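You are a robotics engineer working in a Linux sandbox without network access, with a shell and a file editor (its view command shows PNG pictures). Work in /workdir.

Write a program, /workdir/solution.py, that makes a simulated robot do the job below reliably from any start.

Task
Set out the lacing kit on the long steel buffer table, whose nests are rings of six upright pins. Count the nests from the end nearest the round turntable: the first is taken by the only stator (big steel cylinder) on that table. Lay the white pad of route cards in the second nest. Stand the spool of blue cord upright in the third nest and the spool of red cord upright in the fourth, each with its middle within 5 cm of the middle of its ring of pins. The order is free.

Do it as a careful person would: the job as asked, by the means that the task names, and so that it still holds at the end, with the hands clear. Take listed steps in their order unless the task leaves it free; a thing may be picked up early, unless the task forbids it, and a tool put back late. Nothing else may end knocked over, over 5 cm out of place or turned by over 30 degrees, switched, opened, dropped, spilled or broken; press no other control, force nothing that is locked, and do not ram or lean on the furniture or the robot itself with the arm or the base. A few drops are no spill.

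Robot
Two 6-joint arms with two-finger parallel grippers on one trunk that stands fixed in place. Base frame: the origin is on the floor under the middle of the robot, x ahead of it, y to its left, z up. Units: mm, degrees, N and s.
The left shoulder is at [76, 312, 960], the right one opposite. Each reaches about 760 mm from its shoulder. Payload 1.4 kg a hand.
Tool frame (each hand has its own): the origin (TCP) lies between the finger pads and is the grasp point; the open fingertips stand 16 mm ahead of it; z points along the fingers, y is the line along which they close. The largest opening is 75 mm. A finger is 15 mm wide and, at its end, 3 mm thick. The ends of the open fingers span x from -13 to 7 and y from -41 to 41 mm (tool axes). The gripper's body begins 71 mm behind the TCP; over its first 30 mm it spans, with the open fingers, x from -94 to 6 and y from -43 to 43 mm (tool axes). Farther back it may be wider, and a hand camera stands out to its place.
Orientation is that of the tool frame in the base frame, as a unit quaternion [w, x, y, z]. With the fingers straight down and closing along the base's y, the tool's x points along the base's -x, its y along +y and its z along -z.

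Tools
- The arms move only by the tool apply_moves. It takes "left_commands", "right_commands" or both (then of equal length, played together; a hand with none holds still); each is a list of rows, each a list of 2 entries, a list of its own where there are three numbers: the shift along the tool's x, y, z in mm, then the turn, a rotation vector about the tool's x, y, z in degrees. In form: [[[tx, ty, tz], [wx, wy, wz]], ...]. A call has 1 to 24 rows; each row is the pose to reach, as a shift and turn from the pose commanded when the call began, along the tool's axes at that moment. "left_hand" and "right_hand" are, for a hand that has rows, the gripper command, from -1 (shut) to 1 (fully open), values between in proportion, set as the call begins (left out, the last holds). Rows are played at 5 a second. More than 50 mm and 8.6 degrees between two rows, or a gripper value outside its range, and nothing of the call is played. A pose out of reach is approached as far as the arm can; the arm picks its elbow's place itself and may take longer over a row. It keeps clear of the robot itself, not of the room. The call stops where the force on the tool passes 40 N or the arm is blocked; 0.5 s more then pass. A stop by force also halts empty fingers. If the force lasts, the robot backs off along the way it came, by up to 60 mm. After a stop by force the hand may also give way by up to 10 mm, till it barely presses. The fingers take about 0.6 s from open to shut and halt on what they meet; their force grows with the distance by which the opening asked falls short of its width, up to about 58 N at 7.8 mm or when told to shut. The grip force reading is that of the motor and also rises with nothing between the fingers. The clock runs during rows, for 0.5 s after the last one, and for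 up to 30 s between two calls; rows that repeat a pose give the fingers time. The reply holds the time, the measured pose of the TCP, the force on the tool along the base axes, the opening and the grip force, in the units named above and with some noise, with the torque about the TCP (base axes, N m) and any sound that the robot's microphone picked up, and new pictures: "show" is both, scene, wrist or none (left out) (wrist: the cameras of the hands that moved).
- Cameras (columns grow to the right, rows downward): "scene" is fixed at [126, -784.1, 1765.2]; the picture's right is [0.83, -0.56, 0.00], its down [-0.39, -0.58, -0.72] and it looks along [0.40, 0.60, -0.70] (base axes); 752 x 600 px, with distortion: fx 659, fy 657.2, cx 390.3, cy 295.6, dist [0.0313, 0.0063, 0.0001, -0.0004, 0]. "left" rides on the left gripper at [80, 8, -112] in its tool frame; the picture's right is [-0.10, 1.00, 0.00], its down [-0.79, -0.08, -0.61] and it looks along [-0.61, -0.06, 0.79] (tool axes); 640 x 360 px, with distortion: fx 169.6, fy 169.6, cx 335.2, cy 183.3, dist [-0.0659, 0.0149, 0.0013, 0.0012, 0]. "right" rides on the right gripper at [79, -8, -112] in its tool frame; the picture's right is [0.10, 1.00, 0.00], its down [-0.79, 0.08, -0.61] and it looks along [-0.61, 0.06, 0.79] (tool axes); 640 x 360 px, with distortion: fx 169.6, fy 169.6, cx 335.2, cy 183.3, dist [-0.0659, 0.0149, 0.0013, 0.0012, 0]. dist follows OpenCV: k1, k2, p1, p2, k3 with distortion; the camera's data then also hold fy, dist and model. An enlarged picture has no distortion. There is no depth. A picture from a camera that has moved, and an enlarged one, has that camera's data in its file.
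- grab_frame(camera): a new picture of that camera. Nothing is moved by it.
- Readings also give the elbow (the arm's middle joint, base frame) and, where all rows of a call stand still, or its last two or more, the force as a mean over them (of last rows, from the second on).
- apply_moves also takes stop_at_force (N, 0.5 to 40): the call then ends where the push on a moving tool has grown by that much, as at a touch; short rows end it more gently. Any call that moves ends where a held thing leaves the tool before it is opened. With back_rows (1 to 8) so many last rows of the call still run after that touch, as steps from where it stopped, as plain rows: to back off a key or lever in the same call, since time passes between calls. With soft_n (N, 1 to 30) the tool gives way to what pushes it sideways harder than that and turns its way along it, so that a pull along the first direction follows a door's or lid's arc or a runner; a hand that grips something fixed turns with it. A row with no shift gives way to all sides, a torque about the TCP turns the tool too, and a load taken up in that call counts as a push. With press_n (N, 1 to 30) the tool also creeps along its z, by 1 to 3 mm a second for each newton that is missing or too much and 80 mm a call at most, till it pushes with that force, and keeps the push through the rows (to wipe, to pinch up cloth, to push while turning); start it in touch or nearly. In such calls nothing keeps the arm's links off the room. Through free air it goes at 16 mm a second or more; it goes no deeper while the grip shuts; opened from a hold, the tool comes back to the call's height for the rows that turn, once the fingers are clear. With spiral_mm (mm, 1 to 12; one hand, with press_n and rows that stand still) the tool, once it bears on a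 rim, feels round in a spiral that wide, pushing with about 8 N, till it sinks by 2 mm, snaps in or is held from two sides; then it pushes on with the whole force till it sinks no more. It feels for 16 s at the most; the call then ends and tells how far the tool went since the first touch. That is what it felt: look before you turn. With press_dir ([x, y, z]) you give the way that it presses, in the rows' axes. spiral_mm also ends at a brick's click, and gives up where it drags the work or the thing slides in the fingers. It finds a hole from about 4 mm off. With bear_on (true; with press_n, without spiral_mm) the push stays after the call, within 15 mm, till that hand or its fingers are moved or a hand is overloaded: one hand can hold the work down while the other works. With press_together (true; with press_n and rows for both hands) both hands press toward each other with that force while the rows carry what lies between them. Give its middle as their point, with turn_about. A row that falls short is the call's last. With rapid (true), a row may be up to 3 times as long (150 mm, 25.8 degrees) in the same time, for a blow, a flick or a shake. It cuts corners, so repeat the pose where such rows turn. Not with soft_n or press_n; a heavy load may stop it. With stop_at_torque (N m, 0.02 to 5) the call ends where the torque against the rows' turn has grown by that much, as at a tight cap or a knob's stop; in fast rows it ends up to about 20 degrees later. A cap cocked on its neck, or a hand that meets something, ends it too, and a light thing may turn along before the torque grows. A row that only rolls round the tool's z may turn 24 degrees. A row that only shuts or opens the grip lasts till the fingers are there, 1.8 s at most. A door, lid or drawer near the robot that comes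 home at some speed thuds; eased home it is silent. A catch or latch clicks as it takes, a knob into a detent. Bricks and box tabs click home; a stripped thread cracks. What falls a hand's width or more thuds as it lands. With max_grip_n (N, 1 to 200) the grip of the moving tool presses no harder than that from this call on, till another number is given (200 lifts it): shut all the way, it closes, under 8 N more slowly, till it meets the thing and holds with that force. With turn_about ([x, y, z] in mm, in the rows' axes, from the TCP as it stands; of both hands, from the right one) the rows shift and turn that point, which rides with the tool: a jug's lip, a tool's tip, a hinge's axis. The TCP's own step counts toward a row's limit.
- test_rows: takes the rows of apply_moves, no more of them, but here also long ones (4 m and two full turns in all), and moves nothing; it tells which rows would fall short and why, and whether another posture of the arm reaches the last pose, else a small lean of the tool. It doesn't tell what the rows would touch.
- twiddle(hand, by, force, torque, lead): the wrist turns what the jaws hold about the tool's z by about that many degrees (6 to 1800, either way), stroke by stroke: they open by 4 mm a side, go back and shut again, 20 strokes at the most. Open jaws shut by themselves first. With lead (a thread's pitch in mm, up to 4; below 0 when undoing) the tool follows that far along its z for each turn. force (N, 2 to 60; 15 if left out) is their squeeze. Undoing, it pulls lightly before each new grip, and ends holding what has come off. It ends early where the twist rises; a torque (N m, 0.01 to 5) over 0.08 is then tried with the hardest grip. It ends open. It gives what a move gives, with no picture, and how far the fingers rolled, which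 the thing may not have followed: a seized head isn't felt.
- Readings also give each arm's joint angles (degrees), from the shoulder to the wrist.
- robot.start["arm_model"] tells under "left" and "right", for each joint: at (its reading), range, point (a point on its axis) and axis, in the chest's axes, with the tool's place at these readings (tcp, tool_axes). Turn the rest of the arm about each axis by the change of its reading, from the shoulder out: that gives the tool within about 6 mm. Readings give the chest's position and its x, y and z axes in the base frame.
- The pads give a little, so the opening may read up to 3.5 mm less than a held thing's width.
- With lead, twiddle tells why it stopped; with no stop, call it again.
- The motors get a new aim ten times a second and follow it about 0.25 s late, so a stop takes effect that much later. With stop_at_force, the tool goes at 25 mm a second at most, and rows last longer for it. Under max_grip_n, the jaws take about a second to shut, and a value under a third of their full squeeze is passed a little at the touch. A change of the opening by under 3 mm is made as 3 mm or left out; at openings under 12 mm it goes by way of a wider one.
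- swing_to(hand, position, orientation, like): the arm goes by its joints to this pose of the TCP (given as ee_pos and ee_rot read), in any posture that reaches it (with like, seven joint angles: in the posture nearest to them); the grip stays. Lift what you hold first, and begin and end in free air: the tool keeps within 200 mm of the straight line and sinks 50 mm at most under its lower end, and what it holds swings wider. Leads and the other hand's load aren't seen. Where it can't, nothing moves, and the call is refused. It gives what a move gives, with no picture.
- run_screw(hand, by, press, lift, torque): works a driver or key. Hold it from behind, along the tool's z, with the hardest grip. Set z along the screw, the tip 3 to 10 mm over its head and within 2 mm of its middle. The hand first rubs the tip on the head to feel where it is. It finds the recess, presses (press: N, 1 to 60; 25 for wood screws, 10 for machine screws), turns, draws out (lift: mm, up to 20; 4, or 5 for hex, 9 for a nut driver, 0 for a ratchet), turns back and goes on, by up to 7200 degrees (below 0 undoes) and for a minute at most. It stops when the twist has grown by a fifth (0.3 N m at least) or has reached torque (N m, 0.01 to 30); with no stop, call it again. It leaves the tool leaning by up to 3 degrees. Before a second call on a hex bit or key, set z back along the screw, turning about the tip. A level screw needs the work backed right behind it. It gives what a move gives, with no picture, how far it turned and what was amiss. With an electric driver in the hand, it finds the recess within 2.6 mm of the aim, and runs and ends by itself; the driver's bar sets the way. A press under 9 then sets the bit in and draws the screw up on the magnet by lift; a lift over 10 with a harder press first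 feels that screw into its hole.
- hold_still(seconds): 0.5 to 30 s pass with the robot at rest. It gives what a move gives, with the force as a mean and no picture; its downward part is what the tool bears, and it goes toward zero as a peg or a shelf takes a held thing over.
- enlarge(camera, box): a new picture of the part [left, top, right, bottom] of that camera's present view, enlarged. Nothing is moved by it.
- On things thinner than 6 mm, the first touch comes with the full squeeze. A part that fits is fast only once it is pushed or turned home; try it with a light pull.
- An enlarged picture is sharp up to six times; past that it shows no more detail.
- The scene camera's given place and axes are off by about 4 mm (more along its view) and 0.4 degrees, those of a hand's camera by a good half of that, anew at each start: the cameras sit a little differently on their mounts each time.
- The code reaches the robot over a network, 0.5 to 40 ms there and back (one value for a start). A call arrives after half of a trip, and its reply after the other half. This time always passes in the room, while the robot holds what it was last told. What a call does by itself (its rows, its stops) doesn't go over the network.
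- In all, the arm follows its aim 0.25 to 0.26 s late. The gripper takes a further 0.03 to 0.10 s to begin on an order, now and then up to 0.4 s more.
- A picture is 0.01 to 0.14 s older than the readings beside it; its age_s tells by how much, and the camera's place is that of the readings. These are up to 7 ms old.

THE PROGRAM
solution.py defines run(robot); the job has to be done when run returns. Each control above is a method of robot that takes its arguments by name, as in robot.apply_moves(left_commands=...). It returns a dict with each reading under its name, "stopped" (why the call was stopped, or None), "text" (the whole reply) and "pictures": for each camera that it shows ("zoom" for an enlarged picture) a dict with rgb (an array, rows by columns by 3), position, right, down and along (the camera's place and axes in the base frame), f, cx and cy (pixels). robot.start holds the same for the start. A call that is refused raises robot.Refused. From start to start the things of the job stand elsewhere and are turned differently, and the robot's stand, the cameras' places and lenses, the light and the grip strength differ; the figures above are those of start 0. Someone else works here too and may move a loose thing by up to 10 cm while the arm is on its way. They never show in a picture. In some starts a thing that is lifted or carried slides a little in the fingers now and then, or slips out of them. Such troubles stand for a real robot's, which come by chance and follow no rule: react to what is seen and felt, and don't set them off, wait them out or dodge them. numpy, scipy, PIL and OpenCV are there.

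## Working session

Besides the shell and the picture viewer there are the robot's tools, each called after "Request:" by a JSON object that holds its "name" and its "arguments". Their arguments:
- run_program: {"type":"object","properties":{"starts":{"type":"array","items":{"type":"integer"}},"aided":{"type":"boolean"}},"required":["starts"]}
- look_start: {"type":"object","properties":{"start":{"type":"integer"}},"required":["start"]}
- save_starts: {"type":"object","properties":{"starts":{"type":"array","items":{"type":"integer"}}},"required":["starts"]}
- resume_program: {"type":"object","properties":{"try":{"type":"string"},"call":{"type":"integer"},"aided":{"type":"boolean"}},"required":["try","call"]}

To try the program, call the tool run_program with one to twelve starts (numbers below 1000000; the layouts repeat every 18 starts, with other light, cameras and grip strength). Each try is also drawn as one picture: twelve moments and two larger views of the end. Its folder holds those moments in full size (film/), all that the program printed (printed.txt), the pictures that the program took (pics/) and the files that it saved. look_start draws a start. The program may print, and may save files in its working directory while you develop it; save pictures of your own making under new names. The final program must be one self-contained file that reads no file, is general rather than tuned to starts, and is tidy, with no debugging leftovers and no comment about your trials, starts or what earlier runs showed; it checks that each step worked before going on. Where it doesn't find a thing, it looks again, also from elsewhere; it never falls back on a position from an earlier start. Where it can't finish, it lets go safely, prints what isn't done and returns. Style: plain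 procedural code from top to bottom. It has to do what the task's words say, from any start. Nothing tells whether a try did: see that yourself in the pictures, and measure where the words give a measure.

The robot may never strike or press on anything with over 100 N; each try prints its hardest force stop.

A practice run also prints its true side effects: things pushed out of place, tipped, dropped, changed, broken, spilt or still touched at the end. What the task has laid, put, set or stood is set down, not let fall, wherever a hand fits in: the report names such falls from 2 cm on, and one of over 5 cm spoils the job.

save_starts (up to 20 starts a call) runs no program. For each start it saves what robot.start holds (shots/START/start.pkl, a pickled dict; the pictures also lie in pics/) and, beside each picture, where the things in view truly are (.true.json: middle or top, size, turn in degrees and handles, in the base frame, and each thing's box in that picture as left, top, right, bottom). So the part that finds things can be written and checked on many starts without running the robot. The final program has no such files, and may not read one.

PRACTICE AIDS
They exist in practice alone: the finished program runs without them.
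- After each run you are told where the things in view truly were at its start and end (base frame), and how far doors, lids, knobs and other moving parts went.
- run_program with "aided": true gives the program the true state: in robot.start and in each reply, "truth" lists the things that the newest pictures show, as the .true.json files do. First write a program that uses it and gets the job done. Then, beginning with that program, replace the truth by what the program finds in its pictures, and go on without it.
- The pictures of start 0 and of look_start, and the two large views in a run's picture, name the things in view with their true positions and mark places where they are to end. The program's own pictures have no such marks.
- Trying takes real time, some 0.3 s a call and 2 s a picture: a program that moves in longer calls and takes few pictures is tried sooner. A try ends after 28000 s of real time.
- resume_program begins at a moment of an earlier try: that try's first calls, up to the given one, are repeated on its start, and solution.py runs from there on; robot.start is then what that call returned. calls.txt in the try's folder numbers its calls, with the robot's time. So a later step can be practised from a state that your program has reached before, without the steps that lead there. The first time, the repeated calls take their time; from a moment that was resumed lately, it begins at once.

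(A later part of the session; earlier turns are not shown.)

```bash
cd /workdir; cat src/c_task.py
```

```text
# ---------------------------------------------------------------- Keeping track of the things

def find(view, table, name):
    if name != "pad":
        return find_spool(view, table, name)
    T = find_pad(view, table, np.arange(-110, 111, 6), np.arange(-110, 111, 6), STATOR_TOP)
    return T if T is not None else find_pad(view, table, np.arange(-90, 91, 6), np.arange(-900, -150, 6), 0)


def sight(cell, view, name):
    """Notes where the thing is in this view. If it isn't seen, the arms still keep clear of where it last was."""
    T = None if view is None else find(view, cell.table, name)
    cell.seen[name] = T is not None
    if T is not None:
        cell.things[name] = T
    return T is not None


def locate(cell, name):
    """Looks for a thing with the scene camera and then, nest by nest, with the hands. False if it isn't seen."""
    looks = {"red": [("right", 3), ("right", 4), ("left", 2)],
             "blue": [("left", 2), ("right", 3), ("right", 2), ("right", 4)],
             "pad": [("left", 1), ("left", 2), ("right", 3)]}[name]
    if sight(cell, scene_view(cell), name):
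        return True
    for hand, number in looks:
        place = carry(cell.table, nest(number) + (STATOR_TOP if number == 1 else 30) * UP)
        if sight(cell, lookout(cell, hand, place), name):
            return True
    return False


def in_place(cell, name):
    if not cell.seen[name]:
        return False
    T = cell.things[name]
    off = local(cell.table, T[:3, 3]) - nest(NEST_OF[name])
    return size(off[:2]) < 38 and off[2] < 9 and tilt_of(T) < 5


def take_hold(cell, hand, name):
    """Shuts the fingers on the thing. False, with the fingers open again, if they don't hold it."""
    arm = cell.arms[hand]
    opening = arm.width
    arm.load, arm.in_hand = name, np.linalg.inv(tool(cell, hand)) @ cell.things[name]
    set_opening(cell, hand, 0 if name == "pad" else SPOOL_SQUEEZE)
    if not holding(cell, hand):
        print(f"The {hand} hand shut to {arm.width} mm and doesn't hold the {name}")
        let_go(cell, hand, opening)
    return arm.load is not None


def let_go(cell, hand, opening):
    """Opens the fingers. Where the thing is then has to be seen anew."""
    arm = cell.arms[hand]
    if holding(cell, hand):
        cell.things[arm.load] = tool(cell, hand) @ arm.in_hand
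    cell.seen[arm.load], arm.load = False, None
    set_opening(cell, hand, opening)


# ---------------------------------------------------------------- The spools

# A spool is held by its top flange. A hold is the tool's pitch against the flange, and how far behind the
# fingertips the flange's middle lies. Set down at another pitch, the spool is left to rock onto its foot.
HOLDS = grid(range(-35, 76, 5), [28, 20, 13])
HOLD_CHANGE = np.abs(HOLDS[:, None] - HOLDS)
TILT_COST = np.where((HOLD_CHANGE[..., 0] <= 25) & (HOLD_CHANGE[..., 1] == 0), 0.8 * HOLD_CHANGE[..., 0], np.inf)

# The fingers are told to shut only a little further than the flange lets them, so that they can't fling it away.
SPOOL_SQUEEZE = 64.0


def other_end(spool):
    return spool @ pose(turn([180, 0, 0]), SPOOL_HEIGHT * UP)


def backed_off(grip, axis, distance, rise=0):
    """A pose on the way in to a spool. The way is shallow, so that the fingertips pass under the flange's rim."""
    inward = unit(grip[..., :3, 2] - dot(grip[..., :3, 2], axis) * axis)
    return shifted(grip, distance * (0.5 * axis - 0.866 * inward) + rise * UP)


def raised(grip):
    """The pose in which a held spool clears the pins; the tool is pitched up a little, for the sake of its reach."""
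    return shifted(pose(turn(10 * unit(np.cross(grip[..., :3, 2], UP))) @ grip[..., :3, :3], grip[..., :3, 3]), 85 * UP)


def best_grips(cell, hand, colour, spools):
    """For a spool at each of these poses and for each hold: how good the best grip is, and that grip."""
    offsets = np.arange(-56, 57, 7)
    inward = unit((spools[:, :3, 3] - arm_base(hand)) * [1, 1, 0]) - 3 * UP
    azimuths = azimuth_of((inward[:, None] @ spools[:, :3, :3])[:, None]) + offsets
    pitch, depth = HOLDS[:, :1], HOLDS[:, 1:]
    from_flange = pose(position=np.stack([0.35 * depth, 0 * depth, depth - 16], -1))
    grips = spools[:, None, None] @ pose(facing(azimuths, pitch), (SPOOL_HEIGHT - FLANGE / 2) * UP) @ from_flange
    axes = np.broadcast_to(spools[:, None, None, :3, 2], grips.shape[:-2] + (3,))
    room_at = room_around(cell, hand, colour, FULL_OPENING)
    room = room_at(grips)
    some = room > 0
    near, axes = grips[some], axes[some]
    room[some] = np.minimum(room[some], room_at(np.stack([
        raised(near), shifted(near, 30 * UP), backed_off(near, axes, 25), backed_off(near, axes, 55),
        backed_off(near, axes, 70, 45)])).min(0)) if some.any() else 0
    merit = np.minimum(room, 22) - 0.04 * np.abs(offsets) - 0.12 * np.abs(pitch - 48) - 0.45 * (28 - depth)
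    merit[room < 3] = -np.inf
    return merit.max(-1), np.take_along_axis(grips, merit.argmax(-1)[..., None, None, None], 2)[:, :, 0]


def free_spots(cell, colour, spots):
    """Poses of a spool that stands clear of all else at those of the spots, given in the table's frame."""
    feet = carry(cell.table, spots)
    free = gaps(shifted(cell.table, -100 * UP), obstacles(cell, colour), feet + 10 * UP) > SPOOL_RADIUS + 14
    return pose(position=feet[free])


def best_pair(hand, spools, takes, spots, stands, worth):
    """The best way for this hand from one of the spool's poses to one of the spots, each of which has its worth."""
    take_merit, stand_merit = takes[0].max(0), np.minimum(stands[0], worth)
    merit = np.minimum(take_merit[:, None], stand_merit[:, None]) + 0.1 * stand_merit[:, None] - TILT_COST
    spot, hold, stance = np.unravel_index(merit.argmax(), merit.shape)
    end = takes[0][:, hold].argmax()
    return SimpleNamespace(merit=merit.max(), hand=hand, spool=spools[end], grip=takes[1][end, hold],
                           foot=spots[spot, :3, 3], stance=stands[1][spot, stance])


def plan_spool(cell, colour):
    """Which hand takes the spool and how, and where and how it sets it down: in its nest or, where that can't
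    be done well in one go, at a spot from which it can be taken on. None if there is no way."""
    spool, middle = cell.things[colour], nest(NEST_OF[colour])
    spools = np.array([spool, other_end(spool)])
    goals = free_spots(cell, colour, middle + np.vstack([[0, 0, 0], circle(12, 0, 6), circle(24, 0, 8)]))
    if len(goals) == 0:
        return None
    off_middle = 0.25 * size(goals[:, :3, 3] - carry(cell.table, middle))[:, None]
    takes = {hand: best_grips(cell, hand, colour, spools) for hand in SIDE}
    ends = {hand: best_grips(cell, hand, colour, goals) for hand in SIDE}
    plans = [best_pair(hand, spools, takes[hand], goals, (ends[hand][0] - off_middle, ends[hand][1]), np.inf)
             for hand in SIDE]
    between_arms = local(cell.table, [0, 0, 0])[1] + np.arange(-130, 131, 20)
    spots = free_spots(cell, colour, grid(np.arange(-80, 61, 20), between_arms, [0]))
    if max(plan.merit for plan in plans) < 12 and len(spots):
        stops = {hand: best_grips(cell, hand, colour, spots) for hand in SIDE}
        onward = np.max([np.minimum(stops[hand][0], ends[hand][0].max(0)) for hand in SIDE], (0, 2))[:, None]
        for hand in SIDE:
            plans.append(best_pair(hand, spools, takes[hand], spots, stops[hand], onward))
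            plans[-1].merit -= 7
    plan = max(plans, key=lambda plan: plan.merit)
    return plan if np.isfinite(plan.merit) else None


def grip_as_seen(cell, colour, plan):
    """The planned grip on the spool where it is now seen. None if that is far from where it was."""
    if not sight(cell, hand_view(cell, plan.hand), colour):
        return None
    seen = cell.things[colour]
    if seen[:3, 2] @ plan.spool[:3, 2] < 0:
        seen = cell.things[colour] = other_end(seen)
    step = np.r_[carry(seen, SPOOL_MIDDLE) - carry(plan.spool, SPOOL_MIDDLE), swing(plan.spool[:3, 2], seen[:3, 2])]
    if size(step[:3]) > 14 or size(step[3:]) > 10:
        return None
    return nudged(plan.grip, step, carry(plan.spool, SPOOL_MIDDLE))


def close_in(cell, colour, plan):
    """Brings the open fingers round the spool, looking at each step. False if that fails or the spool has moved."""
    hand, axis = plan.hand, plan.spool[:3, 2]
    for back in (55, 25, 0):
        grip = grip_as_seen(cell, colour, plan)
        if grip is None:
            print(f"The {colour} spool isn't where it was")
            return False
        aside = grip[:3, 1] * dot(grip[:3, 1], grip[:3, 3] - tool(cell, hand)[:3, 3])
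        lined_up = back > 0 or settle(cell, hand, shifted(tool(cell, hand), aside), [99, 0.8, 99])
        goal = backed_off(grip, axis, back)
        if not (lined_up and follow(cell, hand, [goal], 15) and settle(cell, hand, goal, [5, 1.2 if back else 3, 5])):
            return False
    return True


def take_spool(cell, colour, plan):
    """Grips the spool and lifts it; the hand draws back if it gets no hold."""
    hand, axis = plan.hand, plan.spool[:3, 2]
    outside = backed_off(plan.grip, axis, 70, 45)
    set_opening(cell, hand, FULL_OPENING)
    if not travel(cell, hand, outside):
        return
    if close_in(cell, colour, plan) and take_hold(cell, hand, colour):
        T = tool(cell, hand)
        follow(cell, hand, [shifted(T, 30 * UP), raised(T)], 15)
    elif size(tool(cell, hand)[:3, 3] - outside[:3, 3]) > 20:
        follow(cell, hand, [backed_off(plan.grip, axis, 55), outside], 15)


def check_spool(cell, hand):
    """Looks how the spool sits in the hand. False if it isn't there."""
    arm = cell.arms[hand]
    view = hand_view(cell, hand)
    if view is not None:
        T = tool(cell, hand) @ arm.in_hand
        T, support = fit_spool(view, T, carry(T, SPOOL_HEIGHT * UP), [4, 4, 4, 6, 6, 6])
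        print("   . held support", support, cord_cover(view, cord_colour(view, arm.load), T[None]))
        if support > 0.3:
            arm.in_hand = np.linalg.inv(tool(cell, hand)) @ T
    return holding(cell, hand)


def standing_pose(cell, hand, plan):
    """The tool pose, turned about as planned, that stands the held spool on the table as upright as room allows."""
    in_hand = cell.arms[hand].in_hand
    righting = swing((plan.stance @ in_hand)[:3, 2], UP)
    poses = pose(turn(np.linspace(1, 0, 6)[:, None] * righting) @ plan.stance[:3, :3])
    spools = poses @ in_hand
    poses[:, :3, 3] = plan.foot - spools[:, :3, 3] + SPOOL_RADIUS * np.sin(np.radians(tilt_of(spools)))[:, None] * UP
    room = room_around(cell, hand, cell.arms[hand].load, FULL_OPENING)(poses)
    return poses[(np.minimum(room, 10) - 0.4 * tilt_of(spools) - 30 * (room < 2)).argmax()]


def lower_onto_table(cell, hand, goal):
    """Lowers what the hand holds for the last few millimetres, till it is down."""
    for depth in (2, 4, 6, 8):
        felt = not follow(cell, hand, [shifted(goal, -depth * UP)], 5, stop_at_force=15)
        height = tool(cell, hand)[2, 3] - goal[2, 3]
        if height < (5 if felt else 1.5):
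            break
    return height < 10


def stand_spool(cell, colour, plan):
    """Carries the held spool to its place, stands it there and draws the hand back."""
    hand = plan.hand
    if not (travel(cell, hand, raised(plan.stance)) and check_spool(cell, hand)):
        return
    goal = standing_pose(cell, hand, plan)
    if (follow(cell, hand, [shifted(goal, 30 * UP), shifted(goal, 15 * UP)], 20) and check_spool(cell, hand)
            and lower_onto_table(cell, hand, standing_pose(cell, hand, plan))):
        let_go(cell, hand, FULL_OPENING)
        T = tool(cell, hand)
        follow(cell, hand, [backed_off(T, UP, 55), backed_off(T, UP, 70, 45)], 15)
        sight(cell, hand_view(cell, hand), colour)


def move_spool(cell, colour):
    plan = plan_spool(cell, colour)
    if plan is None:
        print(f"There is no way to move the {colour} spool")
        return
    hand = plan.hand
    if not cell.arms[hand].calibrated:
        sight(cell, lookout(cell, hand, carry(plan.spool, SPOOL_MIDDLE)), colour)
    elif park(cell, other(hand)):
        print(f"The {hand} hand takes the {colour} spool from {plan.spool[:2, 3].round()} to {plan.foot[:2].round()}")
        take_spool(cell, colour, plan)
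        for _ in range(3):
            if holding(cell, hand):
                stand_spool(cell, colour, plan)


# ---------------------------------------------------------------- The pad

PAD_OPENING, RELEASE_OPENING = 44.0, 32.0


def along_tool(T, distance):
    return shifted(T, distance * T[..., :3, 2])


def pad_grips(cell, hand):
    """Tool poses that pinch the pad by its faces where it overhangs, best first, and how good each is."""
    P = cell.things["pad"]
    rim, outward = pad_rim(12)
    spots = np.vstack([rim - depth * outward for depth in (10, 16)])
    spot, azimuth, roll = grid(range(len(spots)), range(0, 360, 10), [-90, 90]).T
    grips = pose(facing(azimuth, 0, roll), spots[spot.astype(int)])
    hold = (PAD_HALF - np.abs(carry(grips, [[[0, 0, 14], [-9, 0, 0], [3, 0, 0]]])))[..., :2].min((1, 2))
    good = (hold > 4) & (local(grips, rim[None])[..., 2].min(1) > -46)
    grips, hold = P @ grips[good], hold[good]
    room_at = room_around(cell, hand, "pad", PAD_OPENING)
    room = np.min([room_at(along_tool(grips, -back)) for back in (0, 35, 70)] + [room_at(shifted(grips, 25 * UP))], 0)
    merit = np.minimum(room, 12) + 0.6 * np.minimum(hold, 12) - 0.08 * size(grips[:, :3, 3] - P[:3, 3])
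    order = [i for i in np.argsort(-merit) if room[i] > 4]
    return grips[order], merit[order]


def plan_laying(cell, hand, in_hand):
    """How to lay the pad in its nest, and how good that way is. The pad is stood aslant on its far edge; then
    the opened fingers sink and draw back, so that its near edge slides down the lower one."""
    sides = np.array([[1, 0, 0], [0, 1, 0], [-1, 0, 0], [0, -1, 0]])
    far = sides[(sides @ in_hand[2, :3]).argmax()]
    half = np.abs(far) @ PAD_HALF
    middle = carry(cell.table, nest(NEST_OF["pad"]))
    offset, slant = grid(range(-80, 81, 5), range(35, 71, 5)).T
    azimuth = azimuth_of(middle - arm_base(hand)) + offset
    ahead = turn(azimuth[:, None] * UP)[:, :, 0]
    hinge = middle + half * ahead
    rotation = turn(slant[:, None] * np.cross(UP, ahead)) @ turn((azimuth - azimuth_of(far))[:, None] * UP)
    touch = pose(rotation, hinge - rotation @ (half * far - PAD_HALF * UP)) @ np.linalg.inv(in_hand)
    tip = carry(touch, [-np.array([3, np.sign(in_hand[1, 2]) * RELEASE_OPENING / 2, -16])])[:, 0]
    low = shifted(touch, ahead * (dot(hinge - tip, ahead) - 2 * half + 6) + (TABLE_Z + 13 - tip[:, 2:]) * UP)
    out = shifted(low, 3 * UP - 18 * ahead)
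    steps = np.stack([shifted(touch, 75 * UP), touch, low, out, shifted(along_tool(out, -30), 50 * UP)], 1)
    room = ease(cell.arms[hand], gripper_balls(hand, RELEASE_OPENING), shifted(cell.table, -20 * UP), obstacles(cell, "pad"),
                np.concatenate([steps[:, :1], between(steps[:, :-1], steps[:, 1:], 2).reshape(len(steps), -1, 4, 4)], 1))
    merit = np.minimum(room.min(1), 20) - 0.15 * np.abs(slant - 55) - 0.02 * np.abs(offset)
    return steps[merit.argmax()], merit.max()


def plan_pad(cell, hand):
    """The grip with which the pad is best taken and laid, or None."""
    grips, merits = pad_grips(cell, hand)
    layings = np.array([plan_laying(cell, hand, np.linalg.inv(grip) @ cell.things["pad"])[1] for grip in grips[:10]])
    return grips[(merits[:10] + 0.5 * layings - 100 * (layings < 0)).argmax()] if np.any(layings >= 0) else None


def take_pad(cell, hand, grip):
    """Makes sure that the pad still lies where it was seen, pinches it and lifts it."""
    outside, near = along_tool(grip, -75), along_tool(grip, -45)
    set_opening(cell, hand, PAD_OPENING)
    if not travel(cell, hand, shifted(outside, 85 * UP)):
        return
    expected = cell.things["pad"]
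    if not sight(cell, hand_view(cell, hand), "pad") or size(cell.things["pad"][:3, 3] - expected[:3, 3]) > 12:
        print("The pad isn't where it was")
        return
    cell.things["pad"] = expected
    if (follow(cell, hand, [outside, near], 20) and settle(cell, hand, near, [3, 4, 5]) and hand_view(cell, hand)
            and follow(cell, hand, [near, grip], 12) and settle(cell, hand, grip, [2.5, 2, 3])
            and take_hold(cell, hand, "pad")):
        follow(cell, hand, [shifted(grip, 25 * UP)], 10)
    else:
        follow(cell, hand, [outside], 15)


def lay_pad(cell, hand):
    """Carries the held pad to its nest, lays it there and draws the hand back."""
    arm = cell.arms[hand]
    (above, touch, low, out, away), _ = plan_laying(cell, hand, arm.in_hand)
    if not (travel(cell, hand, above) and holding(cell, hand)):
        return False
    hand_view(cell, hand)
    if not (follow(cell, hand, [above, shifted(touch, 15 * UP)], 15) and holding(cell, hand)):
        return False
    hand_view(cell, hand)
    if not (settle(cell, hand, shifted(touch, 12 * UP), [4, 4, 4]) and lower_onto_table(cell, hand, shifted(touch, 2 * UP))):
        return False
    let_go(cell, hand, RELEASE_OPENING)
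    follow(cell, hand, [low, out], 8)
    follow(cell, hand, [away], 15)
    sight(cell, hand_view(cell, hand), "pad")
    return True


def move_pad(cell):
    place = cell.things["pad"][:3, 3]
    hand = "left" if place[1] > 0 else "right"
    if not sight(cell, lookout(cell, hand, place), "pad"):
        return
    grip = plan_pad(cell, hand)
    if grip is None:
        print("There is no way to move the pad")
        return
    print(f"The {hand} hand takes the pad from {cell.things['pad'][:3, 3].round()}")
    take_pad(cell, hand, grip)
    for _ in range(3):
        if holding(cell, hand):
            lay_pad(cell, hand)


# ---------------------------------------------------------------- The job

def begin(robot):
    cell = SimpleNamespace(robot=robot, table=None, things=dict.fromkeys(NEST_OF), seen=dict.fromkeys(NEST_OF, False),
                           arms={})
    for hand in SIDE:
        cell.arms[hand] = SimpleNamespace(hand=hand, twist=np.eye(3), offset=np.zeros(3), calibrated=False, mount_errors=[],
                                          load=None, in_hand=None, parked=True)
    note(cell, robot.start)
    for hand, arm in cell.arms.items():
        arm.rest, arm.mount = arm.read, np.linalg.inv(arm.read) @ camera_pose(robot.start["pictures"][hand])
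    picture = robot.start["pictures"]["scene"]
    table = find_table(as_view(picture, camera_pose(picture)))
    level = pose(turn(azimuth_of(table[:3, 0]) * UP), carry(table, nest(3)) * [1, 1, 0] + TABLE_Z * UP)
    cell.table = level @ pose(position=-nest(3))
    cell.scene_camera = cell.table @ np.linalg.inv(table) @ camera_pose(picture)
    return cell


def undone(cell):
    return [name for name in NEST_OF if not in_place(cell, name)]


def run(robot):
    cell = begin(robot)
    for _ in range(14):
        if not undone(cell):
            for hand in SIDE:
                park(cell, hand)
            cell.seen = dict.fromkeys(NEST_OF, False)
        for name in NEST_OF:
            if not cell.seen[name]:
                locate(cell, name)
        left = undone(cell)
        if not left and all(arm.parked for arm in cell.arms.values()):
            break
        if not left:
            continue
        if not cell.seen[left[0]]:
            break
        move_pad(cell) if left[0] == "pad" else move_spool(cell, left[0])
        for hand, arm in cell.arms.items():
            if holding(cell, hand):
                print("still holding", arm.load, arm.width)
                return
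            if arm.load:
                print(f"The {arm.load} has slipped out of the {hand} hand")
                let_go(cell, hand, FULL_OPENING)
    for hand in SIDE:
        park(cell, hand)
    print("not done:", undone(cell))
```

```bash
cd /workdir; ls runs; for s in 2 8 17 5; do echo "=== $s"; grep -v '^ *$' runs/020_start$s/printed.txt | cut -c1-220 | head -90; done
```

```text
002_start0
005_start12
005_start16
006_start2
006_start7
006_start9
007_start2
008_start5
009_start5
010_start5
011_start5
012_start2
012_start5
013_start0
013_start13
013_start14
013_start2
014_start5
015_start5
016_start5
017_start5
018_start5
019_start5
020_start11
020_start14
020_start17
020_start2
020_start5
020_start8
=== 2
   . find red [ 527.9 -168.9 1000. ] tilt 0 yaw -0 rel [ 1.8 24.5 -0. ]
   . find blue [ 558.6  100.8 1000. ] tilt 0 yaw 0 rel [ 35.3 -11.1   0. ]
   . find pad [ 520.6  351.1 1209.7] tilt 0 yaw 90 rel [ -0.1 -65.4 209.7]
   . move_spool at call 3
   . plan_spool right merit 23.7 take p 50 d 28 toolpitch 50 az 23 -> [ 529.4 -498.4] p 50 d 28 toolpitch 50 az -23
   . plan_route ends 5 70 least 9
   . view001   . hand_view right True tool [ 437.5 -192.1 1145.5] off [-14.2  -2.8  -2.7] tw [-0.2  0.4  4.1] w 75.1
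   . find red [ 527.7 -167.6 1000. ] tilt 0 yaw 0 rel [ 1.7 25.9 -0. ]
   . move_spool at call 5
   . plan_spool right merit 22.7 take p 45 d 28 toolpitch 45 az -12 -> [ 529.4 -498.4] p 45 d 28 toolpitch 45 az -23
The right hand takes the red spool from [ 528. -168.] to [ 529. -498.]
   . plan_route ends 78 41 least 41
   . view002   . hand_view right True tool [ 471.9 -152.6 1143.6] off [-13.    0.8  -1.7] tw [ 0.2 -0.2  3.7] w 75.1
   . find red [ 528.  -167.4 1000. ] tilt 0 yaw 0 rel [ 2. 26. -0.]
   . view003   . hand_view right True tool [ 483.6 -155.5 1083. ] off [-13.2   2.6  -2.4] tw [0.  0.  3.4] w 75.1
   . find red [ 528.  -167.4 1000. ] tilt 0 yaw -0 rel [ 1.9 26.  -0. ]
   . view004   . hand_view right True tool [ 505.9 -163.4 1078. ] off [-13.1   3.2  -2.3] tw [-0.1  0.2  3.6] w 75.1
   . find red [ 527.8 -167.4 1000. ] tilt 0 yaw 0 rel [ 1.7 26.1  0. ]
   . take_hold True w 67.3 f 31.0 at [ 526.8 -168.1 1063.3] inhand [43.7  1.1 45.4]
   . stand_spool at call 16
   . plan_route ends 52 71 least 46
   . view005   . hand_view right True tool [ 534.  -498.  1142.4] off [-7.5  5.4 -6.7] tw [-0.8  1.1  4.8] w 67.3
   . held support 0.5795795537411732 [1.]
   . check_spool True flange [-11.8   1.4  -4.1] [ 542.5 -499.7 1078.5] tilt 4 yaw -8
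   . view006   . hand_view right True tool [ 528.4 -496.3 1071.1] off [-7.7  6.  -6.4] tw [-0.8  1.1  4.8] w 67.3
   . held support 0.530114644377391 [1.]
   . check_spool True flange [-11.7   1.4  -4.7] [ 536.2 -496.2 1007.1] tilt 3 yaw -5
   . lower_onto_table True [0.5 1.2 0.8]
   . view007   . hand_view right True tool [ 469.5 -475.7 1154. ] off [-9.2  4.3 -4.8] tw [-0.7  0.6  4.7] w 75.1
   . find red [ 527.9 -497.7 1000. ] tilt 0 yaw -0 rel [-1.5  0.7 -0. ]
   . move_spool at call 25
   . plan_spool left merit 15.5 take p 45 d 28 toolpitch 45 az -22 -> [483.4  95. ] p 45 d 28 toolpitch 45 az -26
   . plan_route ends 70 118 least 70
   . plan_route ends 2 65 least 6
   . view008   . hand_view left True tool [ 475.2  131.7 1143.8] off [-11.3   4.2  -8.3] tw [-1.2  1.2 -3. ] w 75.1
   . find blue [ 558.4  103.3 1000. ] tilt 0 yaw 0 rel [35.1 -8.6 -0. ]
   . move_spool at call 28
   . plan_spool left merit 15.5 take p 40 d 28 toolpitch 40 az -22 -> [503.6  75.2] p 40 d 28 toolpitch 40 az -41
The left hand takes the blue spool from [558. 103.] to [504.  75.]
   . plan_route ends 64 56 least 56
   . view009   . hand_view left True tool [ 502.5  121.7 1135.6] off [-11.7   2.3  -9.6] tw [-0.9  1.4 -2.8] w 75.1
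   . find blue [ 558.7  103.7 1000. ] tilt 0 yaw 0 rel [35.4 -8.2 -0. ]
   . view010   . hand_view left True tool [ 517.5  119.5 1083. ] off [-12.4   2.2 -10.1] tw [-1.1  1.4 -2.8] w 75.1
   . find blue [ 558.1  103.9 1000. ] tilt 0 yaw 0 rel [34.9 -7.9 -0. ]
   . view011   . hand_view left True tool [ 539.1  111.6 1076. ] off [-11.6   2.2  -8.9] tw [-1.1  1.6 -2.8] w 75.1
   . find blue [ 559.2  103.3 1000. ] tilt 0 yaw 0 rel [35.9 -8.6  0. ]
   . take_hold True w 68.0 f 40.9 at [ 561.6  102.  1063.1] inhand [49.4 -0.  38.5]
   . stand_spool at call 39
   . plan_route ends 40 42 least 41
   . view012   . hand_view left True tool [ 510.5   78.9 1132.6] off [ -9.8   5.4 -12.1] tw [-1.2  1.4 -3.2] w 68.0
   . held support 0.6081318205487978 [0.9]
   . check_spool True flange [-8.9 -0.1 -8.5] [ 517.2   72.4 1069.7] tilt 9 yaw -20
   . view013   . hand_view left True tool [ 504.9   75.4 1080.2] off [ -9.8   6.3 -10.4] tw [-0.9  1.6 -3.1] w 68.0
   . held support 0.5582611143977357 [0.9]
   . check_spool True flange [-8.8  0.4 -8.9] [ 503.7   75.4 1016.7] tilt 1 yaw -24
   . lower_onto_table True [ 4.  -0.9 -0.1]
   . view014   . hand_view left True tool [ 457.9  105.9 1159.8] off [-12.    2.5 -10.1] tw [-1.1  1.3 -3.1] w 75.1
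   . find blue [ 504.7   75.1 1000. ] tilt 0 yaw -0 rel [-18.8 -36.3  -0. ]
   . move_spool at call 47
   . plan_spool right merit 20.6 take p 35 d 28 toolpitch 35 az 40 -> [ 526.3 -193.5] p 35 d 28 toolpitch 35 az -29
   . plan_route ends 73 115 least 51
The right hand takes the blue spool from [505.  75.] to [ 526. -193.]
   . plan_route ends 117 56 least 56
   . view015   . hand_view right True tool [ 460.3   24.2 1140.9] off [-14.3  -7.   -6.4] tw [-0.   1.   4.1] w 75.1
   . find blue [ 504.8   73.9 1000. ] tilt 0 yaw -0 rel [-18.8 -37.5  -0. ]
   . view016   . hand_view right True tool [ 470.6   45.4 1085.5] off [-14.5  -7.3  -6.6] tw [-0.   0.9  3.8] w 75.1
   . find blue [ 582.5   96.5 1035. ] tilt 90 yaw 138 rel [ 59.2 -15.7  35. ]
The blue spool isn't where it was
   . move_spool at call 56
   . plan_spool None
There is no way to move the blue spool
   . move_spool at call 56
   . plan_spool None
There is no way to move the blue spool
   . move_spool at call 56
   . plan_spool None
There is no way to move the blue spool
   . move_spool at call 56
   . plan_spool None
There is no way to move the blue spool
   . move_spool at call 56
   . plan_spool None
There is no way to move the blue spool
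   . move_spool at call 56
   . plan_spool None
There is no way to move the blue spool
   . move_spool at call 56
   . plan_spool None
There is no way to move the blue spool
   . move_spool at call 56
=== 8
   . find red [ 460.3 -220.6 1000. ] tilt 0 yaw -0 rel [-75.3 -25.9   0. ]
   . find blue [ 566.1   91.5 1000. ] tilt 0 yaw -0 rel [ 29.9 -18.6  -0. ]
   . find pad [ 533.5  350.  1209.7] tilt 0 yaw 90 rel [ -3.2 -65.2 209.7]
   . move_spool at call 3
   . plan_spool right merit 9.9 take p 30 d 28 toolpitch 30 az 18 -> [ 535.1 -499.8] p 30 d 28 toolpitch 30 az -30
   . plan_route ends 11 61 least 14
   . view001   . hand_view right True tool [ 407.8 -299.  1140. ] off [ 2.6 -2.1 -6.7] tw [-2.   1.4 -0.5] w 74.9
   . find red [ 461.1 -220.2 1000. ] tilt 0 yaw 0 rel [-74.6 -25.5   0. ]
   . move_spool at call 5
   . plan_spool right merit 10.4 take p 30 d 28 toolpitch 30 az 18 -> [ 535.1 -499.8] p 30 d 28 toolpitch 30 az -30
The right hand takes the red spool from [ 461. -220.] to [ 535. -500.]
   . plan_route ends 57 57 least 54
   . view002   . hand_view right True tool [ 413.1 -238.3 1137.7] off [  4.3  -3.  -10.4] tw [-1.8  1.9 -1.1] w 74.9
   . find red [ 461.3 -219.5 1000. ] tilt 0 yaw -0 rel [-74.4 -24.8  -0. ]
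   . view003   . hand_view right True tool [ 423.2 -233.9 1090. ] off [  5.3  -3.6 -10. ] tw [-1.9  2.1 -1.2] w 74.9
   . find red [ 465.8 -217.8 1000. ] tilt 0 yaw -0 rel [-69.9 -23.1   0. ]
   . view004   . hand_view right True tool [ 449.4 -223.3 1077.5] off [  5.3  -3.9 -10.3] tw [-1.8  2.1 -1.3] w 74.9
   . find red [ 465.4 -217.7 1000. ] tilt 0 yaw -0 rel [-70.3 -23.   -0. ]
   . take_hold True w 67.1 f 29.6 at [ 471.6 -215.8 1060.9] inhand [55.1 -0.2 25.2]
   . stand_spool at call 16
   . plan_route ends 19 45 least 21
   . view005   . hand_view right True tool [ 534.9 -492.4 1144.5] off [  3.5   0.2 -14.6] tw [-2.2  2.  -1.4] w 67.1
   . held support 0.6566670085232683 [1.]
   . check_spool True flange [-10.8   3.3 -13.1] [ 539.5 -490.3 1084.1] tilt 9 yaw -46
   . view006   . hand_view right True tool [ 540.7 -504.7 1079.1] off [  3.8   0.4 -12.3] tw [-2.   2.7 -1.4] w 67.1
   . held support 0.5424868188737572 [1.]
   . check_spool True flange [-10.6   4.1 -10. ] [ 532.2 -497.2 1017.7] tilt 6 yaw -44
   . lower_onto_table True [ 4.7 -1.5  3. ]
   . view007   . hand_view right True tool [ 485.5 -481.8 1124.4] off [  3.6  -1.6 -13.2] tw [-1.7  2.5 -1.4] w 74.9
   . find red [ 532.4 -500.9 1000. ] tilt 0 yaw 0 rel [-2.7 -1.1 -0. ]
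   . move_spool at call 27
   . plan_spool left merit 15.5 take p 40 d 28 toolpitch 40 az -29 -> [496.3 109.1] p 40 d 28 toolpitch 40 az -24
   . plan_route ends 40 118 least 40
   . plan_route ends -1 62 least 6
   . view008   . hand_view left True tool [ 490.   120.6 1157.6] off [ 0.3 -3.   8.6] tw [-0.8 -3.5 -1.1] w 74.9
   . find blue [ 566.7   92.6 1000. ] tilt 0 yaw -0 rel [ 30.5 -17.5  -0. ]
   . move_spool at call 30
   . plan_spool left merit 15.5 take p 40 d 28 toolpitch 40 az -29 -> [496.3 109.1] p 40 d 28 toolpitch 40 az -24
The left hand takes the blue spool from [567.  93.] to [496. 109.]
   . plan_route ends 58 56 least 56
   . view009   . hand_view left True tool [ 513.7  118.4 1142.3] off [-1.1 -4.   8.5] tw [-1.2 -3.7 -0.6] w 74.9
   . find blue [ 566.6   92.8 1000. ] tilt 0 yaw -0 rel [ 30.4 -17.3  -0. ]
   . view010   . hand_view left True tool [ 529.   113.  1082.8] off [-0.5 -5.2  8. ] tw [-1.2 -3.4 -0.5] w 74.9
   . find blue [ 572.3   89.4 1000. ] tilt 0 yaw 0 rel [ 36.1 -20.7   0. ]
   . view011   . hand_view left True tool [ 554.   103.5 1077.2] off [ 0.2 -2.3  8.1] tw [-1.4 -3.4 -0.8] w 74.9
   . find blue [ 568.9   91.6 1000. ] tilt 0 yaw 0 rel [ 32.7 -18.5   0. ]
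   . take_hold True w 68.1 f 38.9 at [ 570.6   90.8 1063.5] inhand [49.7  0.3 39.7]
The left arm stopped: stopped in row 7 (left hand): the held thing left the tool; the commanded pose is now the measured one
The blue has slipped out of the left hand
   . find blue [ 568.    82.5 1000. ] tilt 0 yaw -0 rel [ 31.8 -27.6  -0. ]
   . move_spool at call 46
   . plan_spool left merit 15.5 take p 40 d 28 toolpitch 40 az -30 -> [496.3 109.1] p 40 d 28 toolpitch 40 az -24
The left hand takes the blue spool from [568.  82.] to [496. 109.]
   . plan_route ends 44 56 least 44
   . view012   . hand_view left True tool [ 520.7  107.3 1139. ] off [-0.7 -4.7  8.5] tw [-1.1 -3.4 -0.7] w 74.9
   . find blue [ 567.4   83.2 1000. ] tilt 0 yaw 0 rel [ 31.2 -26.9  -0. ]
   . view013   . hand_view left True tool [ 527.6  105.5 1085. ] off [-0.4 -5.   8.1] tw [-1.2 -3.4 -0.6] w 74.9
   . find blue [ 570.1   81.1 1000. ] tilt 0 yaw 0 rel [ 33.9 -29.    0. ]
   . view014   . hand_view left True tool [ 553.4   94.7 1078.1] off [ 0.5 -3.   8.8] tw [-1.3 -3.1 -0.8] w 74.9
   . find blue [ 570.5   81.2 1000. ] tilt 0 yaw 0 rel [ 34.3 -28.9  -0. ]
   . take_hold True w 68.1 f 30.2 at [ 572.3   79.8 1063.2] inhand [49.3 -0.1 39.4]
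The left arm stopped: stopped in row 7 (left hand): the held thing left the tool; the commanded pose is now the measured one
The blue has slipped out of the left hand
   . find blue [ 573.2   83.2 1000. ] tilt 0 yaw -0 rel [ 37.  -26.9   0. ]
   . move_spool at call 61
   . plan_spool left merit 15.5 take p 40 d 28 toolpitch 40 az -30 -> [496.3 109.1] p 40 d 28 toolpitch 40 az -24
The left hand takes the blue spool from [573.  83.] to [496. 109.]
   . plan_route ends 49 56 least 49
   . view015   . hand_view left True tool [ 524.6  107.3 1137.5] off [-0.6 -4.7  8.6] tw [-1.  -3.4 -0.6] w 74.9
   . find blue [ 575.3   82.7 1000. ] tilt 0 yaw 0 rel [ 39.  -27.4  -0. ]
   . view016   . hand_view left True tool [ 535.   104.5 1083.5] off [-0.9 -5.3  7.7] tw [-1.2 -4.  -0.5] w 74.9
   . find blue [ 571.5   83.4 1000. ] tilt 0 yaw 0 rel [ 35.3 -26.7   0. ]
   . view017   . hand_view left True tool [ 556.7   96.3 1078.7] off [ 0.2 -3.   8. ] tw [-1.3 -3.5 -0.7] w 74.9
   . find blue [ 574.7   82.4 1000. ] tilt 0 yaw -0 rel [ 38.5 -27.7  -0. ]
   . take_hold True w 68.1 f 37.2 at [ 574.7   81.4 1061.5] inhand [45.9  1.3 40. ]
The left arm stopped: it fell short
   . stand_spool at call 76
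   . plan_route ends 25 56 least 26
   . view018   . hand_view left True tool [ 493.9  111.  1148. ] off [-1.8 -2.4 10.4] tw [-0.7 -3.5 -0.9] w 68.1
   . held support 0.5906578409820429 [0.9]
   . check_spool True flange [-11.1  -0.5  -7.9] [ 502.1  106.1 1086.3] tilt 8 yaw 11
   . view019   . hand_view left True tool [ 497.3  108.  1088.8] off [-0.7 -3.7  9.5] tw [-0.9 -3.6 -1.1] w 68.1
   . held support 0.5937258866147381 [0.9]
   . check_spool True flange [-10.1  -0.7  -7.7] [ 501.9  105.4 1025.8] tilt 4 yaw 13
   . lower_onto_table True [ 0.7 -1.3  1. ]
   . view020   . hand_view left True tool [ 445.6  129.8 1151.1] off [-1.2 -3.8  9.7] tw [-0.9 -3.8 -1. ] w 74.9
   . find blue [ 498.7  105.7 1000. ] tilt 0 yaw -0 rel [-37.6  -4.5   0. ]
   . move_spool at call 85
   . plan_spool right merit 20.6 take p 35 d 28 toolpitch 35 az 43 -> [ 535.7 -194.8] p 35 d 28 toolpitch 35 az -30
   . plan_route ends 66 118 least 60
=== 17
   . find red [ 566.8 -135.2 1000. ] tilt 0 yaw 0 rel [31.2 64.1  0. ]
   . find blue [ 562.6   49.4 1000. ] tilt 0 yaw 0 rel [ 25.6 -56.4   0. ]
   . find pad [ 537.8  345.3 1209.7] tilt 1 yaw 90 rel [ -1.5 -65.7 209.7]
   . move_spool at call 3
   . plan_spool right merit 21.5 take p 45 d 28 toolpitch 45 az 39 -> [ 532.7 -504. ] p 45 d 28 toolpitch 45 az -23
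   . plan_route ends 9 70 least 13
   . view001   . hand_view right True tool [ 495.1 -163.  1137.7] off [  3.4  -4.7 -11.8] tw [1.4 2.7 0.2] w 75.0
   . find red [ 566.4 -133.8 1000. ] tilt 0 yaw -0 rel [30.8 65.4 -0. ]
   . move_spool at call 5
   . plan_spool right merit 22.0 take p 45 d 28 toolpitch 45 az 39 -> [ 532.7 -504. ] p 45 d 28 toolpitch 45 az -23
The right hand takes the red spool from [ 566. -134.] to [ 533. -504.]
   . plan_route ends 60 34 least 34
   . view002   . hand_view right True tool [ 518.1 -166.9 1140.6] off [  1.7  -2.3 -13.1] tw [0.2 2.7 1. ] w 75.0
   . find red [ 567.7 -134.3 1000. ] tilt 0 yaw 0 rel [32.1 65.   0. ]
   . view003   . hand_view right True tool [ 533.6 -166.5 1083.5] off [  3.1  -4.7 -13.1] tw [0.1 3.  1.3] w 75.0
   . find red [ 569.9 -132.3 1000. ] tilt 0 yaw 0 rel [34.3 67.  -0. ]
   . view004   . hand_view right True tool [ 553.4 -145.8 1077. ] off [  3.1  -5.  -12.5] tw [0.4 3.1 1.1] w 75.0
   . find red [ 568.1 -133.8 1000. ] tilt 0 yaw -0 rel [32.5 65.4 -0. ]
   . take_hold True w 68.2 f 49.2 at [ 567.3 -135.2 1063.8] inhand [43.1  1.  46.3]
   . stand_spool at call 16
   . plan_route ends 9 71 least 14
   . view005   . hand_view right True tool [ 533.4 -490.1 1132.1] off [  4.3   3.2 -16.6] tw [0.7 2.7 0.7] w 68.2
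   . held support 0.6449604830821267 [1.]
   . check_spool True flange [-12.1  -2.6  -2.2] [ 543.1 -495.2 1067.4] tilt 4 yaw -64
   . view006   . hand_view right True tool [ 532.  -496.9 1072.2] off [  4.    3.5 -16.4] tw [0.5 3.  0.7] w 68.2
   . held support 0.5134138128514008 [1.]
   . check_spool True flange [-14.   -2.3   1. ] [ 538.3 -500.6 1006. ] tilt 2 yaw -60
   . lower_onto_table True [3.7 0.5 0.4]
   . view007   . hand_view right True tool [ 471.8 -476.3 1159.1] off [  4.4   2.1 -15.2] tw [0.7 2.9 0.6] w 75.0
   . find red [ 529.3 -500.1 1000. ] tilt 0 yaw -0 rel [-3.4  3.9  0. ]
   . move_spool at call 24
   . plan_spool left merit 15.5 take p 40 d 28 toolpitch 40 az -40 -> [517.3  86. ] p 40 d 28 toolpitch 40 az -32
   . plan_route ends 74 118 least 74
   . plan_route ends -1 59 least 4
   . view008   . hand_view left True tool [ 457.2   40.7 1152.8] off [ -4.8 -10.5  11.7] tw [-1.3 -4.4 -1.8] w 75.0
   . find blue [ 563.6   51.1 1000. ] tilt 0 yaw -0 rel [ 26.6 -54.7  -0. ]
   . move_spool at call 27
   . plan_spool left merit 14.9 take p 35 d 28 toolpitch 35 az -40 -> [497.5 106.1] p 35 d 28 toolpitch 35 az -24
The left hand takes the blue spool from [564.  51.] to [497. 106.]
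   . plan_route ends 71 56 least 56
   . view009   . hand_view left True tool [ 517.5   90.  1139.7] off [-5.5 -8.7 11.4] tw [-1.6 -4.4 -0.8] w 75.0
   . find blue [ 567.9  -12.1 1000. ] tilt 0 yaw 0 rel [  31.4 -117.8    0. ]
The blue spool isn't where it was
   . move_spool at call 30
   . plan_spool right merit 20.6 take p 35 d 28 toolpitch 35 az 16 -> [ 535.1 -199. ] p 35 d 28 toolpitch 35 az -30
   . plan_route ends 71 118 least 62
The right hand takes the blue spool from [568. -12.] to [ 535. -199.]
   . plan_route ends 118 56 least 56
   . view010   . hand_view right True tool [ 515.6  -36.7 1145.9] off [  7.3  -5.3 -14. ] tw [ 1.8  2.3 -1. ] w 75.0
   . find blue [ 571.4  -12.  1000. ] tilt 0 yaw 0 rel [  34.8 -117.8    0. ]
   . view011   . hand_view right True tool [ 528.1  -21.5 1083.5] off [  5.6  -4.3 -15. ] tw [ 1.7  2.  -1.3] w 75.0
   . find blue [ 632.    47.7 1035. ] tilt 90 yaw -69 rel [ 95.  -57.6  35. ]
The blue spool isn't where it was
   . move_spool at call 40
   . plan_spool None
There is no way to move the blue spool
   . move_spool at call 40
   . plan_spool None
There is no way to move the blue spool
   . move_spool at call 40
   . plan_spool None
There is no way to move the blue spool
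   . move_spool at call 40
   . plan_spool None
There is no way to move the blue spool
   . move_spool at call 40
   . plan_spool None
There is no way to move the blue spool
   . move_spool at call 40
   . plan_spool None
There is no way to move the blue spool
   . move_spool at call 40
   . plan_spool None
There is no way to move the blue spool
   . move_spool at call 40
   . plan_spool None
There is no way to move the blue spool
   . move_spool at call 40
   . plan_spool None
There is no way to move the blue spool
   . plan_route ends 70 118 least 65
not done: ['blue', 'pad']
The right hand takes the red spool from [ 566. -134.] to [ 533. -504.]
The left hand takes the blue spool from [564.  51.] to [497. 106.]
The blue spool isn't where it was
The right hand takes the blue spool from [568. -12.] to [ 535. -199.]
The blue spool isn't where it was
There is no way to move the blue spool
not done: ['blue', 'pad']
=== 5
   . find red [ 488.6 -227.5 1000. ] tilt 0 yaw 0 rel [-49.5 -30.8  -0. ]
   . find blue [ 489.4   89.8 1000. ] tilt 0 yaw 0 rel [-50.8 -18.5  -0. ]
   . find pad [ 540.7  348.9 1209.6] tilt 0 yaw 89 rel [ -1.4 -64.  209.6]
   . move_spool at call 3
   . plan_spool right merit 22.6 take p 45 d 28 toolpitch 45 az 31 -> [ 536.2 -502.1] p 45 d 28 toolpitch 45 az -23
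   . plan_route ends 16 70 least 19
   . view001   . hand_view right True tool [ 411.1 -238.9 1155.7] off [ 2.7 -1.4  9.7] tw [ 2.4 -3.  -4.1] w 75.1
   . find red [ 487.8 -225.6 1000. ] tilt 0 yaw -0 rel [-50.3 -28.8   0. ]
   . move_spool at call 5
   . plan_spool right merit 21.5 take p 30 d 28 toolpitch 30 az 17 -> [ 536.2 -502.1] p 30 d 28 toolpitch 30 az -30
The right hand takes the red spool from [ 488. -226.] to [ 536. -502.]
   . plan_route ends 75 57 least 57
   . view002   . hand_view right True tool [ 435.7 -241.6 1141.6] off [ 1.3 -2.1  9.8] tw [ 2.4 -2.9 -4.8] w 75.1
   . find red [ 493.1 -223.6 1000. ] tilt 0 yaw -0 rel [-45.1 -26.8   0. ]
   . view003   . hand_view right True tool [ 453.2 -237.5 1091.9] off [ 2.1 -3.6 10.3] tw [ 2.4 -2.6 -4.7] w 75.1
   . find red [ 487.5 -226.4 1000. ] tilt 0 yaw 0 rel [-50.6 -29.7  -0. ]
   . view004   . hand_view right True tool [ 472.6 -230.7 1075.6] off [ 2.1 -3.1 10. ] tw [ 2.4 -2.8 -4.7] w 75.1
   . find red [ 491.2 -224.4 1000. ] tilt 0 yaw -0 rel [-46.9 -27.6  -0. ]
   . take_hold True w 67.3 f 30.4 at [ 497.8 -222.9 1060.7] inhand [56.  -0.  24.7]
   . stand_spool at call 17
   . plan_route ends 28 45 least 28
   . view005   . hand_view right True tool [ 529.1 -500.4 1143. ] off [-6.8 -3.1  7.8] tw [ 1.6 -2.8 -3.7] w 67.0
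   . held support 0.5757420765305836 [0.9]
   . check_spool True flange [ -6.9  -0.3 -15.5] [ 527.4 -497.8 1079.5] tilt 7 yaw -47
   . view006   . hand_view right True tool [ 545.4 -509.5 1080.3] off [-6.2 -5.3  7.6] tw [ 1.8 -2.7 -3.7] w 67.0
   . held support 0.6219066054578788 [1.]
   . check_spool True flange [ -8.1  -0.1 -15. ] [ 542.2 -506.1 1018.7] tilt 4 yaw -48
   . lower_onto_table True [ 0.8 -0.6  0.2]
   . view007   . hand_view right True tool [ 498.6 -478.4 1139.3] off [-5.2 -4.4  7.7] tw [ 1.9 -2.9 -3.6] w 75.1
   . find red [ 536.7 -501.1 1000. ] tilt 0 yaw 0 rel [0.4 1.  0. ]
   . move_spool at call 25
   . plan_spool right merit 20.0 take p 30 d 28 toolpitch 30 az 21 -> [ 538.3 -197.1] p 30 d 28 toolpitch 30 az -30
The right hand takes the blue spool from [489.  90.] to [ 538. -197.]
   . plan_route ends 52 57 least 51
   . view008   . hand_view right True tool [ 446.7   76.6 1150.5] off [ 1.3  3.3 10.3] tw [ 1.7 -3.3 -3.6] w 75.1
   . find blue [ 491.3   92.9 1000. ] tilt 0 yaw 0 rel [-49.  -15.3  -0. ]
   . view009   . hand_view right True tool [ 453.6   81.7 1084.5] off [ 0.6  5.5 10.4] tw [ 1.4 -3.  -3.8] w 75.1
   . find blue [ 491.7   93.1 1000. ] tilt 0 yaw -0 rel [-48.6 -15.1  -0. ]
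   . view010   . hand_view right True tool [ 474.5   84.9 1078.2] off [ 0.7  4.6 10.6] tw [ 1.4 -3.2 -3.8] w 75.1
   . find blue [ 491.3   92.8 1000. ] tilt 0 yaw 0 rel [-49.  -15.4   0. ]
   . take_hold True w 67.3 f 30.2 at [ 495.7   94.7 1063.7] inhand [57.5 -0.3 27.2]
The right arm stopped: stopped in row 6 (right hand): the held thing left the tool; the commanded pose is now the measured one
The blue has slipped out of the right hand
   . find blue [ 492.2   88.8 1000. ] tilt 0 yaw 0 rel [-48.1 -19.4   0. ]
   . move_spool at call 40
   . plan_spool right merit 20.6 take p 35 d 28 toolpitch 35 az 21 -> [ 538.3 -197.1] p 35 d 28 toolpitch 35 az -30
The right hand takes the blue spool from [492.  89.] to [ 538. -197.]
   . plan_route ends 27 53 least 28
   . view011   . hand_view right True tool [ 444.6   68.  1134.8] off [2.8 4.3 9.9] tw [ 1.6 -3.4 -3.7] w 75.1
   . find blue [ 493.7   91.9 1000. ] tilt 0 yaw -0 rel [-46.6 -16.4  -0. ]
   . view012   . hand_view right True tool [ 450.6   77.9 1086.5] off [ 1.6  6.  10. ] tw [ 1.4 -3.2 -3.9] w 75.1
   . find blue [ 490.9   90.6 1000. ] tilt 0 yaw -0 rel [-49.3 -17.6   0. ]
   . view013   . hand_view right True tool [ 475.1   84.9 1076.8] off [ 1.8  5.5 10.3] tw [ 1.3 -3.  -3.9] w 75.1
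   . find blue [ 494.2   91.8 1000. ] tilt 0 yaw 0 rel [-46.  -16.5   0. ]
   . take_hold True w 67.0 f 30.5 at [ 498.9   93.9 1059.9] inhand [51.7  0.7 30.1]
   . stand_spool at call 54
   . plan_route ends 36 55 least 31
   . view014   . hand_view right True tool [ 534.8 -199.4 1143.7] off [-3.5  2.9 10.2] tw [ 0.7 -2.9 -2.7] w 67.0
   . held support 0.5732132484213909 [0.9]
   . check_spool True flange [-11.1   0.9 -11.8] [ 537.8 -198.3 1083.3] tilt 6 yaw -53
   . view015   . hand_view right True tool [ 543.6 -199.9 1077.6] off [-1.8  2.8 10.2] tw [ 0.6 -2.9 -2.8] w 67.0
   . held support 0.5266891960705328 [0.9]
   . check_spool True flange [ -9.7   1.  -10.7] [ 536.8 -195.3 1015.7] tilt 3 yaw -51
   . lower_onto_table True [4.1 0.2 0.2]
   . view016   . hand_view right True tool [ 493.2 -171.5 1146.7] off [-2.5  2.8 10.3] tw [ 0.7 -3.2 -2.4] w 75.1
   . find blue [ 543.2 -198.8 1000. ] tilt 0 yaw 0 rel [ 4.9 -1.7 -0. ]
   . move_pad at call 62
   . plan_route ends 61 118 least 59
   . plan_route ends 1 48 least 6
The left camera can't make out the table
   . view017   . hand_view left False tool [ 457.3  334.8 1322.8] off [0. 0. 0.] tw [0. 0. 0.] w 75.1
   . find pad [ 540.8  348.8 1209.7] tilt 0 yaw 89 rel [ -1.3 -64.1 209.7]
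   . move_pad at call 66
   . plan_route ends 49 48 least 48
The left camera can't make out the table
   . view018   . hand_view left False tool [ 457.2  335.5 1324.2] off [0. 0. 0.] tw [0. 0. 0.] w 75.1
   . find pad [ 540.9  349.7 1209.4] tilt 0 yaw 89 rel [ -1.2 -63.2 209.4]
   . move_pad at call 69
   . plan_route None
The left arm has no free way to [ 434.  276. 1377.]
   . find pad [ 540.7  349.2 1209.5] tilt 0 yaw 89 rel [ -1.3 -63.7 209.5]
   . move_pad at call 70
   . plan_route None
The left arm has no free way to [ 434.  276. 1377.]
   . find pad [ 540.8  349.3 1209.5] tilt 0 yaw 89 rel [ -1.3 -63.6 209.5]
   . move_pad at call 71
   . plan_route None
The left arm has no free way to [ 434.  276. 1377.]
   . find pad [ 540.8  349.4 1209.4] tilt 0 yaw 89 rel [ -1.2 -63.5 209.4]
   . move_pad at call 72
```

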